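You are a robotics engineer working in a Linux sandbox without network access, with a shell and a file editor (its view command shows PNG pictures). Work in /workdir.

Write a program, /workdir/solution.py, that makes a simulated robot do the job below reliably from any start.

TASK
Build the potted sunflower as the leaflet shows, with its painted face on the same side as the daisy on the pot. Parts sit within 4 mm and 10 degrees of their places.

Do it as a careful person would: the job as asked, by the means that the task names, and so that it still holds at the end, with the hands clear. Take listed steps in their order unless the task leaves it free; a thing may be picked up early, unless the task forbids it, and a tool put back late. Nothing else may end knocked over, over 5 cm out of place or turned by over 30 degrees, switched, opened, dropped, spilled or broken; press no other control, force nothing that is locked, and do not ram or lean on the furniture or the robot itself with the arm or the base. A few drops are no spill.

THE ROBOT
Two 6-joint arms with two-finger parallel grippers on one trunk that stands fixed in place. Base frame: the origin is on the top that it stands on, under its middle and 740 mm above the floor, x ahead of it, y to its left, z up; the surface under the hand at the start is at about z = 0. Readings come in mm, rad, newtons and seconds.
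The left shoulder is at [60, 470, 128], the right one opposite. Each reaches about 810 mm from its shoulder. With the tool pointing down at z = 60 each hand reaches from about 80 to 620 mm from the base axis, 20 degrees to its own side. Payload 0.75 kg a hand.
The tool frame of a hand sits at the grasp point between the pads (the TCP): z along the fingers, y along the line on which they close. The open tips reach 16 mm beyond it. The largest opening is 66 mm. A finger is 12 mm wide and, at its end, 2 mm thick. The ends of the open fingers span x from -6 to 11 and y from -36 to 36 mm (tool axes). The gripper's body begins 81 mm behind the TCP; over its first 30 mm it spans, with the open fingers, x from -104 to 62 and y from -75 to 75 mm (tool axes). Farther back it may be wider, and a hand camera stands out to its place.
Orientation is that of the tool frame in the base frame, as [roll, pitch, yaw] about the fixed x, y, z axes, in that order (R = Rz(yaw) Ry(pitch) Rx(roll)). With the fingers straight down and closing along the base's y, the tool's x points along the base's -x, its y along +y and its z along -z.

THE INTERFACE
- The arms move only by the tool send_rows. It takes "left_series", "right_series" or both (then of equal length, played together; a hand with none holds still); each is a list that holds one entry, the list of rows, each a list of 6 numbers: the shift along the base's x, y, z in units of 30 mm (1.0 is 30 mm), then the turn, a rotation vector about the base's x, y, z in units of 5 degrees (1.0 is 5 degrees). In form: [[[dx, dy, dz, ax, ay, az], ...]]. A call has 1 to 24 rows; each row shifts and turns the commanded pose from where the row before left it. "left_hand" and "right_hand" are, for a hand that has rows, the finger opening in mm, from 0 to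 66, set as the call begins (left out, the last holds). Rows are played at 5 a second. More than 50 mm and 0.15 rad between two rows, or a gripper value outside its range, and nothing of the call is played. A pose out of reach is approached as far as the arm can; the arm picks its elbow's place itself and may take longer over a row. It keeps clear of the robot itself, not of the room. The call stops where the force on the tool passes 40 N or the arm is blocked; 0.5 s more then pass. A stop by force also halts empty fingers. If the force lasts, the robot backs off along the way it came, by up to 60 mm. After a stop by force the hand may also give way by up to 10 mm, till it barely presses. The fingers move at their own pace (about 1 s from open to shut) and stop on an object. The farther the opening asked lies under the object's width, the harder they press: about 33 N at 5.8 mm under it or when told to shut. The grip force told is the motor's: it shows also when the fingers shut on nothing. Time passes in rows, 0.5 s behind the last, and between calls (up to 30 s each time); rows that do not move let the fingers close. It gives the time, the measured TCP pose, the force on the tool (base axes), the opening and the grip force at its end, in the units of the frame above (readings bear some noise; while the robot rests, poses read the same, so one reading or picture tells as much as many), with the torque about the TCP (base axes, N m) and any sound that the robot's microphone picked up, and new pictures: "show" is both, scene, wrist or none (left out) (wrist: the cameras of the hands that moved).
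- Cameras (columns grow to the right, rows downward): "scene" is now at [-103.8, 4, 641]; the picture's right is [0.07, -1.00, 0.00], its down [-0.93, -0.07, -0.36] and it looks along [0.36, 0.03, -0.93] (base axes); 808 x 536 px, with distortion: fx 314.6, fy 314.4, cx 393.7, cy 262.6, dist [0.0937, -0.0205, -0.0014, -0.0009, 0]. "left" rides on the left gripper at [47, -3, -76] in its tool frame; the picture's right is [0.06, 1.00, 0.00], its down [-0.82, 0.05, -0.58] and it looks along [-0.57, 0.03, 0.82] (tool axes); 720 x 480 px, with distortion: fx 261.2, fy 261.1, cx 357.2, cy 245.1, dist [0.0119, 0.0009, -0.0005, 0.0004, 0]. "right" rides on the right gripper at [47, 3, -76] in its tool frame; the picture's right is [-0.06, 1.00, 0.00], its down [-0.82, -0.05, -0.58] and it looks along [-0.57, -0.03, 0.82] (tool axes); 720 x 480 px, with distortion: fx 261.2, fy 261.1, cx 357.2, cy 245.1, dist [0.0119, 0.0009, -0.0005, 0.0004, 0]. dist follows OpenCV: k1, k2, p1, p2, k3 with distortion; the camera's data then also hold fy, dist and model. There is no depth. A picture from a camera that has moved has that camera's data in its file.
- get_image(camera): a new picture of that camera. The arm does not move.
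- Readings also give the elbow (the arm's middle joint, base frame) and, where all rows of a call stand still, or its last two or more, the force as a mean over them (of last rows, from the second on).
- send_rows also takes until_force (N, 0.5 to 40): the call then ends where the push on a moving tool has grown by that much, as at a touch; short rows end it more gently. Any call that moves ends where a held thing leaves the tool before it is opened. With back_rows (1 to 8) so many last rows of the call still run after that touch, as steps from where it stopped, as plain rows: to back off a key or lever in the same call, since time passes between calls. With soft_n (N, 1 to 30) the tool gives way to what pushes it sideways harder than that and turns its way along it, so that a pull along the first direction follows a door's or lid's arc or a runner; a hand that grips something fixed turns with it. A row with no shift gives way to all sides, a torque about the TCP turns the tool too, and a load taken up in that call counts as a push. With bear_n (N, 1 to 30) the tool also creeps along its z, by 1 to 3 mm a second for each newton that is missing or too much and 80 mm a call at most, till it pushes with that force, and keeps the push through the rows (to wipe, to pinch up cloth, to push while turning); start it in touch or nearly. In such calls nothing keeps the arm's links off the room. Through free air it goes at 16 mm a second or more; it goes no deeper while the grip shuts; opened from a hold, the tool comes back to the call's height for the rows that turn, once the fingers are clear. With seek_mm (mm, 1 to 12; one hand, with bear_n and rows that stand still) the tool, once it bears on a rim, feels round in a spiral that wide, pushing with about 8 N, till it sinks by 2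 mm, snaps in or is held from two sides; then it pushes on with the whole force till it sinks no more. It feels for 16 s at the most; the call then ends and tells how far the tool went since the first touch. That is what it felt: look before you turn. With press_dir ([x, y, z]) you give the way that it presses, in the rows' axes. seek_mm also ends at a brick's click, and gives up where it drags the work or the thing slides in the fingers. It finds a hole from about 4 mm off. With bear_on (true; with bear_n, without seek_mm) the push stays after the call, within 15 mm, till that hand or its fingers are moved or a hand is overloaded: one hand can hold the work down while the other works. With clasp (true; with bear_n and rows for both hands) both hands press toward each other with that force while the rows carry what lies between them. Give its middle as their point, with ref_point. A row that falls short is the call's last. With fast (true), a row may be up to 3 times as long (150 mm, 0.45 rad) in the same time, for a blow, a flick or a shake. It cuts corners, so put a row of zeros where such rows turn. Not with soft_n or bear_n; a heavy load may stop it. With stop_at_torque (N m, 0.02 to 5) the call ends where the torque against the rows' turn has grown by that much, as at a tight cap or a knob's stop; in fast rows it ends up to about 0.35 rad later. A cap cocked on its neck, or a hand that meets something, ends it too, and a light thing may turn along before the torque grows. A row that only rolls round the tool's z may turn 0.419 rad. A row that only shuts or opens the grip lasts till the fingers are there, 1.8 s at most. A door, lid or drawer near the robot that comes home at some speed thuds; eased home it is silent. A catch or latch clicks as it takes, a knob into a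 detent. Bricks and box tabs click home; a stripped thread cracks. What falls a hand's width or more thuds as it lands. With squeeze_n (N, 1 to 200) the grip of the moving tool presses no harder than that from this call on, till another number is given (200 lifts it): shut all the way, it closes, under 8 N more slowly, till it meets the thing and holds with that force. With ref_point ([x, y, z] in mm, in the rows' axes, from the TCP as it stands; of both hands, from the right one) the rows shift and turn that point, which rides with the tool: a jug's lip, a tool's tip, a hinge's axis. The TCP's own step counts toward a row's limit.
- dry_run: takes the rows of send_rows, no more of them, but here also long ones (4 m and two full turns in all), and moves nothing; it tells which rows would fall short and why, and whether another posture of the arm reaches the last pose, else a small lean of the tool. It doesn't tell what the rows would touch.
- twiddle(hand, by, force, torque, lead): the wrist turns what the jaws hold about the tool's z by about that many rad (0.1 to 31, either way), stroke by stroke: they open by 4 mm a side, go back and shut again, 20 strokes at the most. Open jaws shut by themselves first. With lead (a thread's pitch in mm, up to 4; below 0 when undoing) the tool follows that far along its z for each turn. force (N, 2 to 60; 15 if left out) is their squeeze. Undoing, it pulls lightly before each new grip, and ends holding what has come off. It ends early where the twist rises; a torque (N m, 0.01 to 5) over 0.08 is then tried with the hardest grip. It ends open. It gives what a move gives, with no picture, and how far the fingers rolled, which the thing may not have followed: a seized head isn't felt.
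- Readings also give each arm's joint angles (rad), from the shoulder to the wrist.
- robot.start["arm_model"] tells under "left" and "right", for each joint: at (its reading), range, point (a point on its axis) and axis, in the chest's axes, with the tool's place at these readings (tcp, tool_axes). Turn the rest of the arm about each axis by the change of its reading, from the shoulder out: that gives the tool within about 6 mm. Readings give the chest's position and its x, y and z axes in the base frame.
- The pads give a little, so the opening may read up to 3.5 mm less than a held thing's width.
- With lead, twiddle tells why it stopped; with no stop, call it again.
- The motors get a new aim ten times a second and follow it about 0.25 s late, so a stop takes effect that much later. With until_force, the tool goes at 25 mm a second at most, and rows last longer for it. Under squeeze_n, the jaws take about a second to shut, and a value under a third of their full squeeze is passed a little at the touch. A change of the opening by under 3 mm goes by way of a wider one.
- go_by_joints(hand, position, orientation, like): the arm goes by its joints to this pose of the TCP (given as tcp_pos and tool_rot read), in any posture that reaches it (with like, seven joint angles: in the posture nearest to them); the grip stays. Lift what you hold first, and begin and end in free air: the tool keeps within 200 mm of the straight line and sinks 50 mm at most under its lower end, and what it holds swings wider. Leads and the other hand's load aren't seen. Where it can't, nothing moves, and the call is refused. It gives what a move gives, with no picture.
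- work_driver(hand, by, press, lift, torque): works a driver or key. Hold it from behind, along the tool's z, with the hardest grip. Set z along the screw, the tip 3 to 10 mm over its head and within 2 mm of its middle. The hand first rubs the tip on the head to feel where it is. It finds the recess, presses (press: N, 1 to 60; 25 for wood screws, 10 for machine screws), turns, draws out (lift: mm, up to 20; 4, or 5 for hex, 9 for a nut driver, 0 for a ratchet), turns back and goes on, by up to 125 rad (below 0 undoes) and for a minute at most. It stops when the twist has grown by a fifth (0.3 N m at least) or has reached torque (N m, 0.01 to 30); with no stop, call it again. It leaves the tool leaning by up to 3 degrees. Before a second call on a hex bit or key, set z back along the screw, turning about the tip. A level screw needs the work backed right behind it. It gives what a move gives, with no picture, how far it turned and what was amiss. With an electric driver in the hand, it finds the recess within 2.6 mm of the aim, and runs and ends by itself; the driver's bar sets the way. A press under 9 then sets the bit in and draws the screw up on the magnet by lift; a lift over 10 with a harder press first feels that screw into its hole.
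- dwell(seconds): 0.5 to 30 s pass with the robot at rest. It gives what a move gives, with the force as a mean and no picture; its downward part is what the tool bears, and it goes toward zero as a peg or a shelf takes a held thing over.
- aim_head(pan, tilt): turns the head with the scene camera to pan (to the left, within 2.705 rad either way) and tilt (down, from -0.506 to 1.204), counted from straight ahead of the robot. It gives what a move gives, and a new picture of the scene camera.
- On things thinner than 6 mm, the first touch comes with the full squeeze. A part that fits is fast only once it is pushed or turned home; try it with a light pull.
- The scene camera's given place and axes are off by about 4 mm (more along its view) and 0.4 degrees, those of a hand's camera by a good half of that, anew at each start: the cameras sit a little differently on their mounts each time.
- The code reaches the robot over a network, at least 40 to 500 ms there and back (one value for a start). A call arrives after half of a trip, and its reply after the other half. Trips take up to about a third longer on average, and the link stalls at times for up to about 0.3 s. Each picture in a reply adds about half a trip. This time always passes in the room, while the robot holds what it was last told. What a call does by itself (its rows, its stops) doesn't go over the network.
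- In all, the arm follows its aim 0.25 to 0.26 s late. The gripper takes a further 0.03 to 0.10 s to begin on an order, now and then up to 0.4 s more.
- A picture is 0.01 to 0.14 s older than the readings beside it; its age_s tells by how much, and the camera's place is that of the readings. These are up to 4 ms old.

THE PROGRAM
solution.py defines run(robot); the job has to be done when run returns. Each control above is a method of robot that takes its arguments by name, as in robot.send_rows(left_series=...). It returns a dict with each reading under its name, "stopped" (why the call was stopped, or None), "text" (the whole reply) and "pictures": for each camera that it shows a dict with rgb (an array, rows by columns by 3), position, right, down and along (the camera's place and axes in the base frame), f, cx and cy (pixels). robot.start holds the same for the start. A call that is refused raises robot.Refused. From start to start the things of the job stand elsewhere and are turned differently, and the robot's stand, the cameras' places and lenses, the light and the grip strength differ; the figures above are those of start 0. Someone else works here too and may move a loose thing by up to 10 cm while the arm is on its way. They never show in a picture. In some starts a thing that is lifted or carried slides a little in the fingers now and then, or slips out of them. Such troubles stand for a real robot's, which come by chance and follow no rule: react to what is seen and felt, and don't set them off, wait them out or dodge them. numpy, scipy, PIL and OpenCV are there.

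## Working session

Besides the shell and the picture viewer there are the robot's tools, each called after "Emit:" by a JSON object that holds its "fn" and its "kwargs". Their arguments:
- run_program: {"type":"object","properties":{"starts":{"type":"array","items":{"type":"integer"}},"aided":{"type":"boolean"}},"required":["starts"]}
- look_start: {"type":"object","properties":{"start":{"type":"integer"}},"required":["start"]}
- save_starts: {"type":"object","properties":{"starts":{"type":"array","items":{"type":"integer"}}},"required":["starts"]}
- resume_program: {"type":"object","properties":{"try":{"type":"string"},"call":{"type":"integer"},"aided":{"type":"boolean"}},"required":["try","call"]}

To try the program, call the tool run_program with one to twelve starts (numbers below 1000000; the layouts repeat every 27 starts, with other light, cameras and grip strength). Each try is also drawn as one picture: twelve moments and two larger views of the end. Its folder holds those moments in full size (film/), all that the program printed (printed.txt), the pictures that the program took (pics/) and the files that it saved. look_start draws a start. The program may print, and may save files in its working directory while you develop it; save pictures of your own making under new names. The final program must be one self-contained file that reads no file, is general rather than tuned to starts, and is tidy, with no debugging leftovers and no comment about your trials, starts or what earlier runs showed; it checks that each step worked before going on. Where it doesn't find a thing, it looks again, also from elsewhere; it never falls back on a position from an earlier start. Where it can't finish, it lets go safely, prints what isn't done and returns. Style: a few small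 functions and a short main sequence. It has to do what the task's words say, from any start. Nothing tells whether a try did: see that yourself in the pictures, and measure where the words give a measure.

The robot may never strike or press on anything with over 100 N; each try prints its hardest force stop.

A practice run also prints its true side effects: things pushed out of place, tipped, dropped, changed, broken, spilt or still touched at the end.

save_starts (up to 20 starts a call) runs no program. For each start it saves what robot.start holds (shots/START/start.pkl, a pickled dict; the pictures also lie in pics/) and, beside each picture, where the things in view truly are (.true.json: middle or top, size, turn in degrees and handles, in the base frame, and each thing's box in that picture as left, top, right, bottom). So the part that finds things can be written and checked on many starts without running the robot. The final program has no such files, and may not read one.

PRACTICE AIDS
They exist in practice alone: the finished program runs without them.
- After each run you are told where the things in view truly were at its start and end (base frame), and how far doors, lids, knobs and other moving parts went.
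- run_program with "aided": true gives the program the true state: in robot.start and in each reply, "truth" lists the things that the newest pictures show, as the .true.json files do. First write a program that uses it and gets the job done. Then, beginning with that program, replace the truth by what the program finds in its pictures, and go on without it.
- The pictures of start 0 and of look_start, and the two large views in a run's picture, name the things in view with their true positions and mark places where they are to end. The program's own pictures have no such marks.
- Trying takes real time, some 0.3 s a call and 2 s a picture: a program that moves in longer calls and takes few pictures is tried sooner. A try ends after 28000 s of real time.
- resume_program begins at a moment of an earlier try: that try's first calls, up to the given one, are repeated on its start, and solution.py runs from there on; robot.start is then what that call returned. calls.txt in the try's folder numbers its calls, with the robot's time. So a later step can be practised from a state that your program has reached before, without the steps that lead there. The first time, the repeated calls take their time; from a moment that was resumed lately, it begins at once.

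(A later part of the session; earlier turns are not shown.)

```bash
cd /workdir && cat src/g_build.py; cat dev/harness.py
```

```text
# ---------------------------------------------------------------- building

Hold = collections.namedtuple("Hold", "point headings width back turns worth", defaults=[3])
Step = collections.namedtuple("Step", "name base entry seat holds")
QUARTERS = np.outer((0, 180, 90, 270), Z)
STEPS = [   # the part's height in its base's frame at entry and when seated, and how it may be gripped and turned
    Step("stem", "pot", 72, 37, [Hold(105 * Z, (0, 90, 180, 270), 10, 0, QUARTERS)]),
    Step("leaves", "stem", 150, 64, [Hold(11.5 * Z, (0, 180), 24, 0, QUARTERS[:2]), Hold(11.5 * Z, (0, 180), 24, 4, QUARTERS[:2])]),
    Step("clip", "stem", 150, 134, [Hold(30 * Z, (0, 180), 15.5, 0, QUARTERS[:2]), Hold(30 * Z, (90, 270), 39.4, 3, QUARTERS[:2], 2)]),
    Step("disc", "clip", 101, 84, [Hold(REST, (0, 180), 1.2, 6, [REST]), Hold(REST, (0, 180), 1.2, 6, np.outer((6, -6, 20, -20, 40, -40), Y), 0.5)]),
]
IN_HAND = [1.5, 6, 4, 3, 0.6, 3]      # a held part slides and turns between the pads, but hardly any other way
ON_PLANT = [1.5, 1.5, 1, 4, 4, 3]
HOVER = 20                            # how high a part waits over its entry
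SPARE = 16                            # how much wider than a part the fingers open


def seat_of(bench, step):
    return bench.things[step.base].pose() @ pose(shift=step.seat * Z)


def on_plant(bench, name):
    return name in bench.things and norm((bench.things[name].centre() - bench.things["pot"].centre())[:2]) < 20


def grasps(bench, step):
    """Yields ways to grip a part, the plainest first, each after marks for the room that it leaves."""
    thing, seat = bench.things[step.name], seat_of(bench, step)
    arms = sorted(bench.arms, key=lambda arm: norm(arm.shoulder - thing.centre()))
    for hold, arm in itertools.product(step.holds, arms):
        here, there = Room(bench, arm, hold.width + SPARE), Room(bench, arm, hold.width + SPARE, [thing])
        tools = [upright(heading, lean, hold.point) @ pose(shift=-PAD - hold.back * Z)
                 for heading in hold.headings for lean in range(-90, 91, 5)]
        for tool in sorted(tools, key=lambda tool: (thing.pose() @ tool)[2, 2] + tool[2, 2]):
            picking = min(here.comfort(thing.pose() @ tool) // 4, 3)
            for turn in hold.turns if picking > 0 else []:
                placing = there.comfort(seat @ pose(turn) @ tool, step.entry - step.seat + HOVER + 3) // 4
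                yield (np.clip(placing, 0, min(picking, hold.worth)), picking), arm, hold, tool, turn


def choose_grasp(bench, step):
    """The arm, hold and tool pose to take a part by; turns the part's frame to the way it is to be seated."""
    options = []
    for option in grasps(bench, step):
        options.append(option)
        if option[0][0] == 3:
            break
    if not options:
        raise Trouble(f"no grasp of the {step.name} leaves room")
    _, arm, hold, tool, turn = max(options, key=lambda option: option[0][0] or option[0][1] / 10)
    thing = bench.things[step.name]
    bench.things[step.name] = Thing(thing.shape, thing.pose() @ pose(-turn))
    return arm, hold, pose(turn) @ tool


def pick(bench, step):
    """Takes a part up, and checks that it is in the hand."""
    for arm in bench.arms:
        if norm(arm.shoulder - bench.things[step.name].centre()) > 560:
            park(bench, arm)
    arm, hold, grasp = choose_grasp(bench, step)
    thing = bench.things[step.name]
    park(bench, bench.other(arm))
    above = Room(bench, arm, hold.width + SPARE).rise(arm.solve(thing.pose() @ grasp))
    travel(bench, arm, above)
    arm.settle(arm.true(above), 2, 5)
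    if match(bench, bench.shoot(arm), {thing: [1] * 6}, 1) < 0.35:
        raise Trouble(f"the {step.name} was moved")
    tool = thing.pose() @ grasp
    arm.grip(hold.width + SPARE)
    if not arm.glide(lifted(tool, 2), 12):
        raise Trouble(f"the fingers met something above the {step.name}")
    arm.settle(tool)
    arm.grip(0)
    if not hold.width - 4.5 < arm.read("grip_width") < hold.width + 2:
        arm.grip(hold.width + SPARE)
        raise Trouble(f"the fingers missed the {step.name}")
    frame = inv(arm.tool()) @ thing.pose()
    bench.things[step.name] = Thing(thing.shape, pose(shift=-moved(frame, hold.point)[1] * Y) @ frame, arm)
    withdraw(bench, arm)


def let_go(bench, name):
    thing = bench.things[name]
    thing.arm.relax()
    bench.things[name] = Thing(thing.shape, thing.pose())
    thing.arm.grip(min(OPEN, thing.arm.read("grip_width") + SPARE))
    withdraw(bench, thing.arm)


def set_down(bench, name):
    """Puts the held part on a free, plain spot of the bench: upright if it can stand so, else tipped."""
    thing = bench.things[name]
    arm, shot = thing.arm, bench.overview()
    room, options = Room(bench, arm), []
    for _ in range(300):
        spot = np.r_[bench.dice.uniform((60, -330), (330, 330)), 0]
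        tip = bench.dice.choice([0, 90]) if name in ("leaves", "clip") else 90
        tool = pose(bench.dice.uniform(0, 360) * Z, spot) @ resting(thing.shape, tip * X, 20) @ inv(thing.local())
        if np.ptp(sample(shot.tints["dark"], shot.pixels(spot + lathe((10, 0), (20, 0), (30, 0)))[None])) < 0.25:
            options.append((room.comfort(tool) - tip / 12, tool))
    comfort, tool = max(options, key=lambda option: option[0], default=(0, None))
    if comfort > 0:
        travel(bench, arm, arm.solve(lifted(tool, 10)))
    arm.glide(lifted(arm.tool(), -arm.tool()[2, 3]), 5, 6)
    let_go(bench, name)


def sight_in(bench, step, shots):
    """Fits a part and its base to these pictures, so that each is known relative to the other."""
    part, base = bench.things[step.name], bench.things[step.base]
    for shot in shots:
        if shot.arm is not part.arm:
            shot.slack.spread = loose(0.4, 3).spread
    spreads = {part: IN_HAND if part.arm else ON_PLANT, base: [0.3, 0.3, 1, 4, 4, 3] if step.base == "pot" else ON_PLANT}
    if match(bench, shots, spreads) < 0.45:
        raise Trouble(f"the {step.name} or the {step.base} is not where it should be")


def is_seated(bench, step, shots):
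    sight_in(bench, step, shots)
    misses = [inv(seat_of(bench, step) @ pose(turn)) @ bench.things[step.name].pose() for turn in step.holds[0].turns]
    return any(norm(miss[:3, 3]) < 3.2 and norm(turn_of(miss)) < 7 for miss in misses)


def place(bench, step):
    """Brings the held part over its base, lines it up under the other hand's eye and pushes it home."""
    held, base = bench.things[step.name], bench.things[step.base]
    arm, watcher = held.arm, bench.other(held.arm)

    def tool_at(height):
        return base.pose() @ pose(shift=height * Z) @ inv(held.local())

    if step.name != "disc":
        match(bench, bench.shoot(arm), {held: IN_HAND})
    way = [arm.solve(tool_at(height)) for height in (step.entry + HOVER, step.entry, step.seat)]
    if any(joints is None for joints in way):
        set_down(bench, step.name)
        raise Trouble(f"the {step.name} has to be gripped anew")
    travel(bench, arm, way[0])
    arm.settle(tool_at(step.entry + HOVER - 3), 2, 4)
    mouth, shots = moved(base.pose(), (step.entry - 60 * (step.name == "disc")) * Z), []
    for bound in ([], way):
        shots.append(look(bench, watcher, mouth, 150, 30 if step.base == "pot" else 10, shots, 12, bound=bound))
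    sight_in(bench, step, shots + bench.shoot(arm))
    for _ in range(3):
        arm.glide(tool_at(step.entry + 5), 8)
        arm.settle(tool_at(step.entry + 4), 0.7, 2)
        sight_in(bench, step, shots + bench.shoot(watcher, arm))
        arm.settle(tool_at(step.entry + 3), 0.45, 2)
        if arm.glide(tool_at(step.entry - 8), 2, 7) and gap(arm.tool(), tool_at(step.entry))[5] < -4:
            break
    else:
        raise Trouble(f"the {step.name} does not go in")
    arm.glide(tool_at(step.seat + 3), 7, 10)
    arm.glide(tool_at(step.seat - 25), 3, 10)
    let_go(bench, step.name)
    return bench.shoot(watcher, arm)


def restack(bench):
    for step in STEPS[:len(bench.built)]:
        bench.things[step.name] = Thing(KINDS[step.name][0], seat_of(bench, step))


def refresh(bench, name):
    """Looks over the bench again; if the pot has been moved, finds it and the plant on it anew."""
    for arm in bench.arms:
        park(bench, arm)
    pot = bench.things["pot"]
    fixed = bench.built + [key for key, thing in bench.things.items() if thing.arm or key == name and on_plant(bench, key)]
    survey(bench, [key for key in KINDS if key not in fixed], ["pot", name])
    if norm(bench.things["pot"].centre() - pot.centre()) < 12:
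        bench.things["pot"] = pot
    else:
        restack(bench)
        calibrate(bench, [arm for arm in bench.arms if not bench.load(arm)])
        restack(bench)


def add(bench, step):
    """Gets one part onto the plant."""
    refresh(bench, step.name)
    if not bench.things[step.name].arm:
        shots = locate(bench, step.name)
        if on_plant(bench, step.name) and is_seated(bench, step, shots):
            return
        pick(bench, step)
    if not is_seated(bench, step, place(bench, step)):
        raise Trouble(f"the {step.name} does not sit right")


def prepare(bench):
    """Finds everything and calibrates both arms."""
    survey(bench, ["leaflet"], [])
    for arm in bench.arms:
        park(bench, arm)
    survey(bench, list(KINDS), ["pot"])
    calibrate(bench, bench.arms)
    find_wall(bench)


def recover(bench):
    """Forgets a part that has left the fingers, and gets both hands out from among the things."""
    for name, thing in bench.things.items():
        if thing.arm and thing.arm.read("grip_width") < 3 and name != "disc":
            bench.things[name] = Thing(thing.shape, thing.pose())
    for arm in bench.arms:
        if arm.read("grip_width") < OPEN - 5:
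            arm.relax()
            withdraw(bench, arm)


def persist(bench, job, *arguments):
    """Does a job, clearing up and trying again after any trouble."""
    for attempt in range(8):
        try:
            if attempt:
                recover(bench)
            return job(bench, *arguments)
        except Trouble as trouble:
            print(f"{trouble}; trying again")
    raise Trouble("too many tries have failed")


def run(robot):
    bench = Bench(robot)
    try:
        persist(bench, prepare)
        for step in STEPS:
            persist(bench, add, step)
            bench.built.append(step.name)
    except Trouble as trouble:
        print(f"{trouble}; not built: {', '.join(step.name for step in STEPS[len(bench.built):])}")
    for arm in bench.arms:
        park(bench, arm)
# ======== development harness (not part of the final program)
import re, pickle, sys, time, traceback
np.set_printoptions(precision=1, suppress=True, linewidth=220)
TXT=open('log.txt','w'); REPLIES=[]; STATE={'n':0,'fits':0,'truth':{}, 'calls':0}
NAMES={'pot':'daisy pot','stem':'square stem','leaves':'leaf pair','clip':'disc clip','disc':'sunflower disc','leaflet':'sunflower leaflet'}
def say(*a): print(f"[{STATE['calls']} {STATE.get('t',0):.0f}s]",*a,file=TXT,flush=True)
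def name_of(t): return next((k for k,v in KINDS.items() if v[0] is t.shape),'hand')
def overlay(shot,things,others=(),size=330,label=''):
    mask=layers(shot,list(things)+list(others)); pts=[]
    for t in things:
        for tint,p,px,n in outline(shot,t,mask):
            o,th=find_edges(shot,tint,px,n,2); pts+=list(zip(px,th&(abs(o)<1.2)))
    a=np.array([p for p,_ in pts]) if pts else np.array([[0,0],[720,480]]); c=(a.min(0)+a.max(0))/2; r=(a.max(0)-a.min(0)).max()/2+12
    sc=size/2/r; M=np.array([[sc,0,-(c[0]-r)*sc],[0,sc,-(c[1]-r)*sc]])
    im=cv2.warpAffine(np.ascontiguousarray(shot.lens['rgb'][...,::-1]),M,(size,size),flags=cv2.INTER_CUBIC)
    for p,ok in pts: cv2.circle(im,tuple(np.int32((M[:,:2]@p+M[:,2])*8)),7,(255,0,0) if ok else (0,0,255),-1,cv2.LINE_AA,3)
    cv2.putText(im,label,(3,14),0,.45,(255,0,255),1)
    return im
def draw(sights,others,tag):
    shots=list(dict.fromkeys(s for s,_ in sights)); ims=[overlay(s,[t for q,t in sights if q is s],others,label=f"{tag} {s.arm.side if s.arm else ''}") for s in shots]
    cols=min(6,len(ims)); ims+=[ims[0]*0]*(-len(ims)%cols)
    cv2.imwrite(f"fit_{STATE['calls']:04d}_{STATE['fits']:03d}_{tag}.jpg",np.vstack([np.hstack(ims[i:i+cols]) for i in range(0,len(ims),cols)]))
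_fit=fit
def fit(sights,guesses,others=(),**kw):
    c=_fit(sights,guesses,others,**kw); who=sys._getframe(1).f_code.co_name; who=sys._getframe(2).f_code.co_name if who=='match' else who; STATE['fits']+=1
    if who!='calibrate' or len(guesses)>4 or len(guesses)==1:
        say('fit',who,[name_of(t) for _,t in sights[:2]],' '.join(f'{b}/{a}' for a,b in c),*[g.value for g in guesses]); draw(sights,others,who)
    return c
def traced(f):
    def g(*a,**k):
        t=time.process_time()
        try: r=f(*a,**k)
        except Exception as e: say('!!',f.__name__,repr(e)); raise
        note=''
        if f.__name__ in('survey','locate','calibrate','pick','sight_in','let_go'):
            for n,th in a[0].things.items():
                T=STATE['truth'].get(NAMES.get(n))
                if T and (f.__name__=='survey' or (n=='pot' and f.__name__=='calibrate') or n in [getattr(x,k,x) for x in a[1:] if not isinstance(x,list) for k in ('name','base')]):
                    pts=np.vstack([c for _,_,c in th.shape]); mid=moved(th.pose(),(pts.min(0)+pts.max(0))/2)
                    note+=f" {n}{mid-T['centre']}y{(yaw_of(th.pose())-T['yaw']+180)%360-180:.1f}t{tilt_of(th.pose()):.1f}/{T['tilt']}"
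        if f.__name__=='choose_grasp': note=f'{r[0].side} width {r[1].width} back {r[1].back} worth {r[1].worth} lean {tilt_of(r[2]@pose(180*X)):.0f}'
        if f.__name__=='find_wall': note=a[0].walls
        if f.__name__=='is_seated': m=inv(seat_of(a[0],a[1]))@a[0].things[a[1].name].pose(); note=f'{r} {m[:3,3]} {turn_of(m)}'
        if f.__name__=='shows_face': note=r
        if f.__name__=='daisy_turn': note=r
        say(f.__name__,[getattr(x,'name',x) for x in a[1:2] if hasattr(x,'name') or isinstance(x,str)],f'{time.process_time()-t:.1f}s',note); return r
    return g
for _n in ('survey','locate','calibrate','pick','place','sight_in','let_go','choose_grasp','daisy_turn','find_wall','is_seated','shows_face','set_down','recover','add','prepare'): globals()[_n]=traced(globals()[_n])
def watched(f):
    def g(self,goal,*a,**k):
        STATE['goal']=goal; STATE['arm']=self; n=STATE['calls']; STATE['rows']=[]; r=f(self,goal,*a,**k); STATE['arm']=None
        say(' ',f.__name__,self.side,a,'->',r,STATE['calls']-n,'calls, miss',gap(self.tool(),goal),'w',self.read('grip_width'))
        if f.__name__=='glide' and a[0]<8: say('     ',' '.join(STATE['rows']))
        return r
    return g
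Arm.glide=watched(Arm.glide); Arm.settle=watched(Arm.settle)
_send=Arm.send
def send(self,commands,*a,**k):
    _send(self,commands,*a,**k)
    if STATE.get('arm') is self: e=gap(self.tool(),STATE['goal']); STATE['rows'].append(f"({e[3]:.1f} {e[4]:.1f} {e[5]:.1f} F{self.read('force')[2]:.0f})")
    d=gap(self.chain(self.joints())[0],self.chain(self.command)[0])
    if norm(d[3:])>22 or norm(d[:3])>4: say('   LAG',self.side,d,self.joints()*100)
Arm.send=send
class Spy:
    def __init__(s,robot): s.robot=robot; s.start=robot.start; s.Refused=robot.Refused; s.note(robot.start)
    def note(s,r):
        REPLIES.append(r); STATE['t']=r.get('t',0)
        for t in r.get('truth') or []:
            o=STATE['truth'].get(t['name'])
            if o and (norm(np.subtract(o['centre'],t['centre']))>2.5 or abs((o['yaw']-t['yaw']+180)%360-180)>2.5 or abs(o['tilt']-t['tilt'])>2.5): say('   TRUTH',t['name'],o['centre'],o['yaw'],o['tilt'],'->',t['centre'],t['yaw'],t['tilt'])
            STATE['truth'][t['name']]=t
        for line in r.get('text','').split('\n'):
            if not re.match(r'(t:|left_|right_|chest|head pan|left joints|right joints|stops so far|hardest press|stopped)',line): say('TEXT',line)
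        if r.get('stopped'): say('STOPPED',r['stopped'])
    def __getattr__(s,n):
        def call(**k):
            r=getattr(s.robot,n)(**k); STATE['calls']+=1; s.note(r); return r
        return call
_run=run
def run(robot):
    try: _run(Spy(robot))
    except Exception: say(traceback.format_exc()); print(traceback.format_exc()[-700:])
    finally: pickle.dump(REPLIES,open('log.pkl','wb')); print('t',STATE['t'],'calls',STATE['calls'],'cpu',round(time.process_time()))
```

```bash
cd /workdir && cut -c1-260 runs/012_start13/log.txt | grep -v "^\[[0-9 s]*\]       " | grep -v "fit calibrate" | sed -n 1,400p | grep -v " settle " | cut -c1-230 | awk '/is_seated.*stem/{f=1} f' | head -150
```

```text
[128 248s] is_seated ['stem'] 0.4s True [-0.  -0.2 -0.6] [-0.  -0.4  0.6]
[128 248s] add ['stem'] 10.1s 
[132 264s] survey [] 1.9s  leaflet[-1.5 -1.1 -0.5]y-1.0t0.0/0 pot[0.6 2.2 2.1]y76.0t0.0/0 disc[-0.9  3.5  0. ]y-2.0t0.0/93 leaves[ 2.5 -1.5 -5.4]y176.0t0.0/0 stem[-0.9  0.5 -0.7]y89.3t0.0/0 clip[-3.9 -0.2  3.5]y-179.0t0.0/0
[133 271s]    TRUTH leaf pair [187.0, -251.0, 25.0] -176.0 0 -> [148.0, -206.0, 24.0] -173.0 0
[134 272s]    TRUTH leaf pair [148.0, -206.0, 24.0] -173.0 0 -> [143.0, -200.0, 25.0] -173.0 0
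[138 282s] fit locate ['leaves', 'leaves'] 0/211 0/166 0/209 [0. 0. 0. 0. 0. 0.]
[138 282s] fit locate ['leaves', 'leaves'] 111/140 191/223 242/268 [-0.1 -0.2 -3.9 -1.  -3.   4.6]
[138 282s] locate ['leaves'] 2.2s  leaves[-1.4  0.6 -0.8]y179.1t0.2/0
[138 282s] choose_grasp ['leaves'] 1.4s right width 24 back 4 worth 3 lean 20
[143 298s] fit pick ['leaves'] 274/277 [ 0.2 -0.2 -0.  -0.7 -0.  -0.3]
[147 303s]   glide right (12,) -> True 3 calls, miss [ 0.1  0.1 -0.1  0.7 -0.5  2.2] w 39.9
[150 307s]    TRUTH leaf pair [143.0, -202.0, 25.0] -173.0 0 -> [141.0, -204.0, 25.0] -173.0 1
[151 308s]    TRUTH leaf pair [141.0, -204.0, 25.0] -173.0 1 -> [141.0, -206.0, 31.0] -173.0 1
[152 308s]    TRUTH leaf pair [141.0, -206.0, 31.0] -173.0 1 -> [142.0, -204.0, 39.0] -173.0 0
[153 309s]    TRUTH leaf pair [142.0, -204.0, 39.0] -173.0 0 -> [142.0, -203.0, 46.0] -173.0 0
[154 310s]    TRUTH leaf pair [142.0, -203.0, 46.0] -173.0 0 -> [144.0, -202.0, 53.0] -173.0 0
[154 310s]   glide right (6, 22) -> True 5 calls, miss [-0.2 -0.1 -0.2  0.  -0.4  0.7] w 22.6
[155 311s]   glide right (15, 22) -> True 1 calls, miss [-0.1  0.  -0.2 -0.6  0.4 -0.2] w 22.6
[155 311s] pick ['leaves'] 1.8s  leaves[-2.4  0.9 -0.1]y178.9t0.5/0 stem[-0.9  0.5 -0.7]y89.3t0.0/0
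[156 312s] fit place ['leaves'] 287/289 [-0.2 -0.4 -0.1  0.1  0.6  0.1]
[157 316s]    TRUTH leaf pair [143.0, -201.0, 55.0] -173.0 0 -> [169.0, 23.0, 216.0] 106.0 2
[158 317s]    TRUTH leaf pair [169.0, 23.0, 216.0] 106.0 2 -> [167.0, 25.0, 216.0] 106.0 1
[165 337s] fit sight_in ['leaves', 'stem'] 92/107 166/169 109/125 144/169 249/256 0/0 [-0.   0.1 -0.1  0.8 -0.5 -0.2] [-0.1  0.4  0.2 -1.  -0.7  0.4]
[165 337s] sight_in ['leaves'] 0.9s  leaves[-1.7  0.3 -0.5]y179.7t0.7/1 stem[-1.9  1.3 -0.2]y89.5t0.4/0
[166 339s]    TRUTH leaf pair [166.0, 25.0, 218.0] 106.0 1 -> [166.0, 26.0, 213.0] 106.0 0
[167 340s]    TRUTH leaf pair [166.0, 26.0, 213.0] 106.0 0 -> [165.0, 27.0, 206.0] 106.0 0
[167 340s]   glide right (8,) -> True 2 calls, miss [-0.3 -0.1 -0.1  0.6  1.1 -2.4] w 22.6
[172 344s] fit sight_in ['leaves', 'stem'] 93/107 166/169 105/125 141/172 117/126 139/167 250/253 0/0 [-0.1 -0.  -0.  -0.1  0.3 -0. ] [-0.3  0.2  0.4 -0.5 -0.8 -0. ]
[172 344s] sight_in ['leaves'] 0.6s  leaves[-2.2  0.9 -0.6]y179.6t0.3/0 stem[-2.8  1.6 -0.3]y89.9t0.7/0
[174 346s]    TRUTH leaf pair [164.0, 27.0, 207.0] 106.0 0 -> [163.0, 26.0, 202.0] 106.0 0
[178 350s]    TRUTH leaf pair [164.0, 27.0, 201.0] 106.0 1 -> [163.0, 26.0, 198.0] 106.0 1
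[179 351s]   glide right (2, 7) -> True 7 calls, miss [ 0.1 -0.1 -0.1 -0.6 -0.1  0.8] w 22.6
[180 351s]    TRUTH leaf pair [164.0, 26.0, 196.0] 106.0 1 -> [164.0, 25.0, 188.0] 106.0 1
[181 352s]    TRUTH leaf pair [164.0, 25.0, 188.0] 106.0 1 -> [164.0, 26.0, 183.0] 106.0 1
[182 353s]    TRUTH leaf pair [164.0, 26.0, 183.0] 106.0 1 -> [163.0, 26.0, 178.0] 106.0 1
[183 354s]    TRUTH leaf pair [163.0, 26.0, 178.0] 106.0 1 -> [163.0, 25.0, 170.0] 106.0 1
[184 355s]    TRUTH leaf pair [163.0, 25.0, 170.0] 106.0 1 -> [163.0, 25.0, 165.0] 106.0 1
[185 356s]    TRUTH leaf pair [163.0, 25.0, 165.0] 106.0 1 -> [164.0, 26.0, 156.0] 107.0 1
[186 356s]    TRUTH leaf pair [164.0, 26.0, 156.0] 107.0 1 -> [164.0, 26.0, 150.0] 107.0 1
[187 357s]    TRUTH leaf pair [164.0, 26.0, 150.0] 107.0 1 -> [164.0, 26.0, 141.0] 106.0 1
[188 358s]    TRUTH leaf pair [164.0, 26.0, 141.0] 106.0 1 -> [164.0, 25.0, 134.0] 106.0 1
[189 359s]    TRUTH leaf pair [164.0, 25.0, 134.0] 106.0 1 -> [164.0, 26.0, 127.0] 106.0 1
[190 360s]    TRUTH leaf pair [164.0, 26.0, 127.0] 106.0 1 -> [163.0, 27.0, 120.0] 106.0 1
[190 360s]   glide right (7, 10) -> True 11 calls, miss [ 0.1 -0.  -0.2  0.1  0.3  0.3] w 22.6
[191 361s]    TRUTH leaf pair [163.0, 27.0, 120.0] 106.0 1 -> [163.0, 27.0, 117.0] 106.0 1
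[196 365s]   glide right (3, 10) -> False 6 calls, miss [ 1.4 -0.  -0.2  1.5  2.2 20.7] w 22.6
[198 368s]    TRUTH square stem [165.0, 29.0, 112.0] -165.0 2 -> [164.0, 26.0, 112.0] -166.0 0
[198 368s]    TRUTH leaf pair [165.0, 29.0, 114.0] 106.0 2 -> [164.0, 26.0, 115.0] 105.0 0
[205 374s]   glide right (15, 22) -> True 7 calls, miss [ 0.2 -0.4 -0.3  2.  -1.  -0.7] w 38.7
[206 376s] let_go ['leaves'] 0.1s  leaves[-0.9  3.8 -3.1]y-179.4t2.4/0
[207 377s] place ['leaves'] 3.0s 
[207 377s] fit sight_in ['leaves', 'stem'] 176/188 111/136 165/188 30/33 [ 0.7 -2.4 -0.5  2.8 -0.3  1.1] [-0.7  0.5 -0.3  0.4  0.8 -0.4]
[207 377s] sight_in ['leaves'] 0.5s  leaves[-0.6  1.2 -2.1]y-179.9t0.1/0 stem[-1.9  1.4 -0.7]y91.6t1.6/0
[207 377s] is_seated ['leaves'] 0.5s False [ 0.8  1.6 -2.9] [ 1.2 -1.1 -0.6]
[207 377s] !! add Trouble('the leaves does not sit right')
[207 377s] recover [] 0.0s 
[211 390s] survey [] 2.0s  leaflet[-1.4 -1.1 -0.5]y-1.0t0.0/0 pot[-1.6  0.3  2.1]y76.0t0.0/0 disc[-0.4  4.2 -0. ]y-2.0t0.0/93 leaves[-0.6  1.2 -2.1]y-179.9t0.1/0 stem[-1.9  1.4 -0.7]y91.6t1.6/0 clip[-4.  -0.2  3.5]y-179.0t0.0/0
[217 406s] fit locate ['leaves', 'leaves'] 151/162 163/189 147/172 [-0.4  0.1  0.4  0.7 -0.4  0.5]
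[217 406s] locate ['leaves'] 1.2s  leaves[-0.7  0.5 -1.6]y-179.5t0.4/0
[217 406s] fit sight_in ['leaves', 'stem'] 158/170 39/47 166/190 99/148 147/172 77/114 [-0.1  0.2 -0.1 -0.2 -0.   0. ] [ 1.3 -1.  -0.1  1.1  1.4 -0.3]
[217 406s] sight_in ['leaves'] 0.7s  leaves[-0.8  0.6 -1.5]y-179.7t0.5/0 stem[-0.4  0.7 -1. ]y91.6t0.2/0
[217 406s] is_seated ['leaves'] 0.7s True [-0.1 -0.6 -2.1] [-0.6  0.1 -0.3]
[217 406s] add ['leaves'] 4.4s 
[220 415s] survey [] 1.5s  leaflet[-1.4 -1.1 -0.5]y-1.0t0.0/0 pot[1.6 0.3 2.1]y76.0t0.0/0 disc[-0.7  3.7  0. ]y-2.0t0.0/93 leaves[-0.8  0.6 -1.5]y-179.7t0.5/0 stem[-0.4  0.7 -1. ]y91.6t0.2/0 clip[-4.  -0.2  3.5]y-179.0t0.0/0
[227 432s] fit locate ['clip', 'clip'] 96/97 105/108 94/108 [ 0.  -0.3 -2.2  0.4 -1.5 -1.1]
[227 432s] locate ['clip'] 0.9s  clip[-2.4  0.   2.4]y178.8t0.3/0
[227 432s] choose_grasp ['clip'] 0.1s right width 15.5 back 0 worth 3 lean 5
[231 444s] fit pick ['clip'] 102/111 [-0.2  0.7  0.1 -0.1 -0.2  0.1]
[236 450s]   glide right (12,) -> True 4 calls, miss [ 0.1 -0.1 -0.1  0.3 -0.8  0.8] w 31.5
[240 455s]    TRUTH disc clip [320.0, -349.0, 21.0] -102.0 0 -> [317.0, -351.0, 21.0] -102.0 1
[241 455s]    TRUTH disc clip [317.0, -351.0, 21.0] -102.0 1 -> [317.0, -351.0, 26.0] -102.0 1
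[242 456s]    TRUTH disc clip [317.0, -351.0, 26.0] -102.0 1 -> [318.0, -350.0, 35.0] -102.0 1
[243 457s]    TRUTH disc clip [318.0, -350.0, 35.0] -102.0 1 -> [318.0, -350.0, 42.0] -102.0 0
[244 458s]    TRUTH disc clip [318.0, -350.0, 42.0] -102.0 0 -> [319.0, -350.0, 48.0] -102.0 0
[244 458s]   glide right (6, 22) -> True 5 calls, miss [-0.  -0.   0.2 -0.8 -0.1 -0.1] w 14.9
[245 459s]   glide right (15, 22) -> True 1 calls, miss [ 0.  -0.1  0.2  0.3  0.1 -0. ] w 14.9
[245 459s] pick ['clip'] 0.4s  stem[-0.4  0.7 -1. ]y91.6t0.2/0 clip[-2.5 -0.9  3.2]y-179.8t0.4/0
[246 460s] fit place ['clip'] 97/106 [ 0.5  0.1  1.   0.8  0.2 -0.9]
[247 465s]    TRUTH disc clip [320.0, -349.0, 51.0] -102.0 0 -> [264.0, -72.0, 222.0] 44.0 2
[248 468s]    TRUTH disc clip [264.0, -72.0, 222.0] 44.0 2 -> [167.0, 24.0, 214.0] 106.0 4
[258 494s] fit sight_in ['clip', 'stem'] 69/84 107/167 67/71 99/174 64/71 16/19 [-0.5 -3.6 -0.8  0.9 -0.1  6. ] [ 0.1 -0.5 -0.   0.8 -0.5  2.8]
[258 494s] sight_in ['clip'] 1.0s  stem[-0.6 -0.2  1.8]y91.5t0.5/0 clip[-2.2 -0.3  1.9]y179.6t3.7/4
[260 497s]    TRUTH disc clip [164.0, 27.0, 214.0] 107.0 2 -> [166.0, 26.0, 211.0] 106.0 0
[260 497s]   glide right (8,) -> True 2 calls, miss [ 0.3  0.1 -0.2  1.4 -0.6 -0.4] w 14.9
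[262 499s] fit sight_in ['clip', 'stem'] 69/85 106/167 68/71 99/173 65/66 102/174 72/78 13/17 [-0.3 -0.  -0.  -0.1  0.1  0.4] [-0.1 -0.1 -0.3 -0.  -0.4 -0.2]
[262 499s] sight_in ['clip'] 1.3s  stem[-1.  -0.3  1.6]y91.2t0.5/0 clip[-2.1 -0.7  2.1]y179.5t0.5/0
[264 502s]    TRUTH disc clip [165.0, 28.0, 211.0] 106.0 0 -> [165.0, 28.0, 201.0] 106.0 1
[264 502s]   glide right (2, 7) -> False 2 calls, miss [-0.4  0.2  0.3  0.7  2.1  2. ] w 14.9
[265 503s]    TRUTH disc clip [165.0, 28.0, 201.0] 106.0 1 -> [164.0, 26.0, 207.0] 106.0 1
[266 504s]    TRUTH disc clip [164.0, 26.0, 207.0] 106.0 1 -> [165.0, 26.0, 214.0] 106.0 0
[266 504s]   glide right (8,) -> True 2 calls, miss [-0.  -0.  -0.1  0.3 -0.9  1.9] w 14.9
[269 506s] fit sight_in ['clip', 'stem'] 71/86 113/168 68/71 99/176 67/67 100/178 67/74 14/16 [-0.2 -0.1  0.1 -0.2  0.3 -0.1] [-0.2  0.2 -0.2 -0.5 -0.6  0. ]
[269 506s] sight_in ['clip'] 1.1s  stem[-1.8 -0.   1.6]y91.0t0.3/0 clip[-2.6  0.1  1.5]y179.1t0.4/0
[270 508s]    TRUTH disc clip [165.0, 26.0, 213.0] 106.0 0 -> [164.0, 27.0, 210.0] 106.0 0
[276 514s]    TRUTH disc clip [163.0, 27.0, 209.0] 106.0 0 -> [163.0, 27.0, 206.0] 106.0 0
[278 515s]    TRUTH disc clip [163.0, 25.0, 206.0] 106.0 0 -> [163.0, 25.0, 216.0] 106.0 0
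[279 516s]    TRUTH disc clip [163.0, 25.0, 216.0] 106.0 0 -> [164.0, 27.0, 212.0] 106.0 1
[281 518s]    TRUTH disc clip [164.0, 28.0, 211.0] 106.0 1 -> [165.0, 27.0, 204.0] 106.0 0
[285 521s]    TRUTH disc clip [165.0, 27.0, 203.0] 106.0 1 -> [164.0, 25.0, 209.0] 106.0 0
[286 522s]    TRUTH disc clip [164.0, 25.0, 209.0] 106.0 0 -> [165.0, 28.0, 205.0] 106.0 1
[286 522s]   glide right (2, 7) -> True 7 calls, miss [ 0.8 -0.1  0.1 -0.1  1.   5.9] w 14.9
[287 523s]    TRUTH disc clip [165.0, 28.0, 205.0] 106.0 1 -> [164.0, 23.0, 211.0] 106.0 0
[287 523s]   glide right (8,) -> True 1 calls, miss [-0.1  0.1  0.1 -0.8 -3.5 -0.5] w 14.9
[290 526s] fit sight_in ['clip', 'stem'] 70/86 111/169 68/71 98/173 61/63 95/165 73/78 12/17 [ 0.1  0.  -0.1  0.4 -0.4  0.3] [ 0.1 -0.1 -0.2  0.5  0.5 -0.4]
[290 526s] sight_in ['clip'] 1.0s  stem[-2.1 -0.3  1.2]y90.8t0.5/0 clip[-1.5 -0.2  1.4]y179.2t0.5/0
[295 531s]    TRUTH disc clip [166.0, 27.0, 210.0] 105.0 1 -> [166.0, 28.0, 207.0] 105.0 0
[303 538s]   glide right (2, 7) -> True 5 calls, miss [ 0.8 -0.3  0.  -0.8 -0.7  8.4] w 14.9
[303 538s] !! place Trouble('the clip does not go in')
[303 538s] !! add Trouble('the clip does not go in')
[306 540s]    TRUTH disc clip [161.0, 24.0, 206.0] 105.0 0 -> [161.0, 24.0, 214.0] 106.0 1
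[306 540s]   glide right (6, 22) -> True 2 calls, miss [-0.4  0.4  0.2 -1.6 -1.3 -2.9] w 14.9
[307 541s]    TRUTH disc clip [161.0, 24.0, 214.0] 106.0 1 -> [163.0, 26.0, 218.0] 105.0 1
[307 541s]   glide right (15, 22) -> True 1 calls, miss [-0.1 -0.3  0.   0.5  0.2  0.6] w 14.9
[307 541s] recover [] 0.0s 
[309 550s]    TRUTH disc clip [163.0, 27.0, 217.0] 105.0 1 -> [312.0, -440.0, 262.0] 1.0 2
[310 551s] survey [] 2.0s  leaflet[-1.4 -1.1 -0.5]y-1.0t0.0/0 pot[-1.7  0.4  2.1]y76.0t0.0/0 disc[-0.9  3.5  0. ]y-2.0t0.0/93 leaves[-1.8 -0.4 -1.5]y-179.7t0.5/0 stem[-2.1 -0.3  1.2]y90.8t0.5/0 clip[-6.1  0.4  3.3]y179.8t1.9/2
[311 554s] fit place ['clip'] 87/91 [ 0.9  0.2  0.3 -0.8 -0.1 -0.2]
[313 562s]    TRUTH disc clip [312.0, -440.0, 262.0] 1.0 2 -> [125.0, -235.0, 51.0] 168.0 2
[314 562s]    TRUTH disc clip [125.0, -235.0, 51.0] 168.0 2 -> [124.0, -234.0, 47.0] 169.0 2
[315 564s]    TRUTH disc clip [124.0, -234.0, 47.0] 169.0 2 -> [124.0, -234.0, 42.0] 169.0 2
[316 564s]    TRUTH disc clip [124.0, -234.0, 42.0] 169.0 2 -> [124.0, -235.0, 37.0] 169.0 2
[317 565s]    TRUTH disc clip [124.0, -235.0, 37.0] 169.0 2 -> [124.0, -235.0, 32.0] 169.0 2
[318 566s]   glide right (5, 6) -> False 5 calls, miss [ 0.1  0.1  0.3 -1.2 -0.2 55.8] w 15.0
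[319 567s]    TRUTH disc clip [124.0, -235.0, 30.0] 169.0 2 -> [121.0, -241.0, 30.0] 169.0 3
[320 569s]    TRUTH disc clip [121.0, -241.0, 30.0] 169.0 3 -> [120.0, -242.0, 30.0] 169.0 0
[322 571s]   glide right (15, 22) -> True 2 calls, miss [-0.5  0.1  0.2 -0.3 -1.3 -2.5] w 31.2
[323 573s] let_go ['clip'] 0.1s  clip[-0.9  2.6  2.2]y178.9t3.1/0
[323 573s] set_down ['clip'] 0.9s 
[323 573s] !! place Trouble('the clip has to be gripped anew')
[323 573s] !! add Trouble('the clip has to be gripped anew')
[323 573s] recover [] 0.0s 
[325 579s] survey [] 1.8s  leaflet[-1.4 -1.1 -0.5]y-1.0t0.0/0 pot[-1.7  0.4  2.1]y76.0t0.0/0 disc[-0.5  4.1  0. ]y-2.0t0.0/93 leaves[-1.8 -0.4 -1.5]y-179.7t0.5/0 stem[-2.1 -0.3  1.2]y90.8t0.5/0 clip[-0.3 -3.5 -5.5]y-9.0t0.0/0
[332 600s] fit locate ['clip', 'clip'] 100/102 110/112 106/115 [ 0.3  0.4  8.2  3.2 -3.9  6.4]
[332 600s] locate ['clip'] 1.3s  clip[-2.   1.2  0.9]y-0.8t0.5/0
[332 600s] choose_grasp ['clip'] 0.1s right width 15.5 back 0 worth 3 lean 5
[337 611s] fit pick ['clip'] 104/110 [ 0.5  0.1 -0.7  0.1 -0.1  0.4]
[342 617s]   glide right (12,) -> True 4 calls, miss [ 0.  -0.3 -0.1 -0.7 -1.1  1.5] w 31.3
[346 622s]    TRUTH disc clip [120.0, -243.0, 30.0] 169.0 0 -> [118.0, -247.0, 31.0] 169.0 2
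[347 622s]    TRUTH disc clip [118.0, -247.0, 31.0] 169.0 2 -> [120.0, -246.0, 38.0] 169.0 1
[348 623s]    TRUTH disc clip [120.0, -246.0, 38.0] 169.0 1 -> [120.0, -245.0, 45.0] 169.0 0
[349 624s]    TRUTH disc clip [120.0, -245.0, 45.0] 169.0 0 -> [121.0, -243.0, 50.0] 168.0 0
[350 625s]    TRUTH disc clip [121.0, -243.0, 50.0] 168.0 0 -> [119.0, -243.0, 57.0] 169.0 1
[350 625s]   glide right (6, 22) -> True 5 calls, miss [-0.2  0.2 -0.1 -0.7  0.1 -1. ] w 15.2
[351 626s]    TRUTH disc clip [119.0, -243.0, 57.0] 169.0 1 -> [120.0, -242.0, 61.0] 169.0 0
[351 626s]   glide right (15, 22) -> True 1 calls, miss [ 0.1  0.2 -0.  -0.8 -0.3  0.7] w 15.2
[351 626s] pick ['clip'] 0.6s  stem[-2.1 -0.3  1.2]y90.8t0.5/0 clip[-2.5  0.9  1.3]y178.5t0.4/0
[352 627s] fit place ['clip'] 103/108 [-0.1  0.   0.3  0.5  0.5 -0.5]
[353 631s]    TRUTH disc clip [120.0, -242.0, 61.0] 169.0 0 -> [166.0, 24.0, 221.0] 106.0 2
[354 632s]    TRUTH disc clip [166.0, 24.0, 221.0] 106.0 2 -> [167.0, 27.0, 221.0] 106.0 1
[362 654s] fit sight_in ['clip', 'stem'] 59/59 92/94 57/63 87/137 66/69 14/18 [-0.2 -0.2 -0.6  0.   0.1  0.4] [ 0.3 -0.3  0.1  0.1  0.5  0.4]
```

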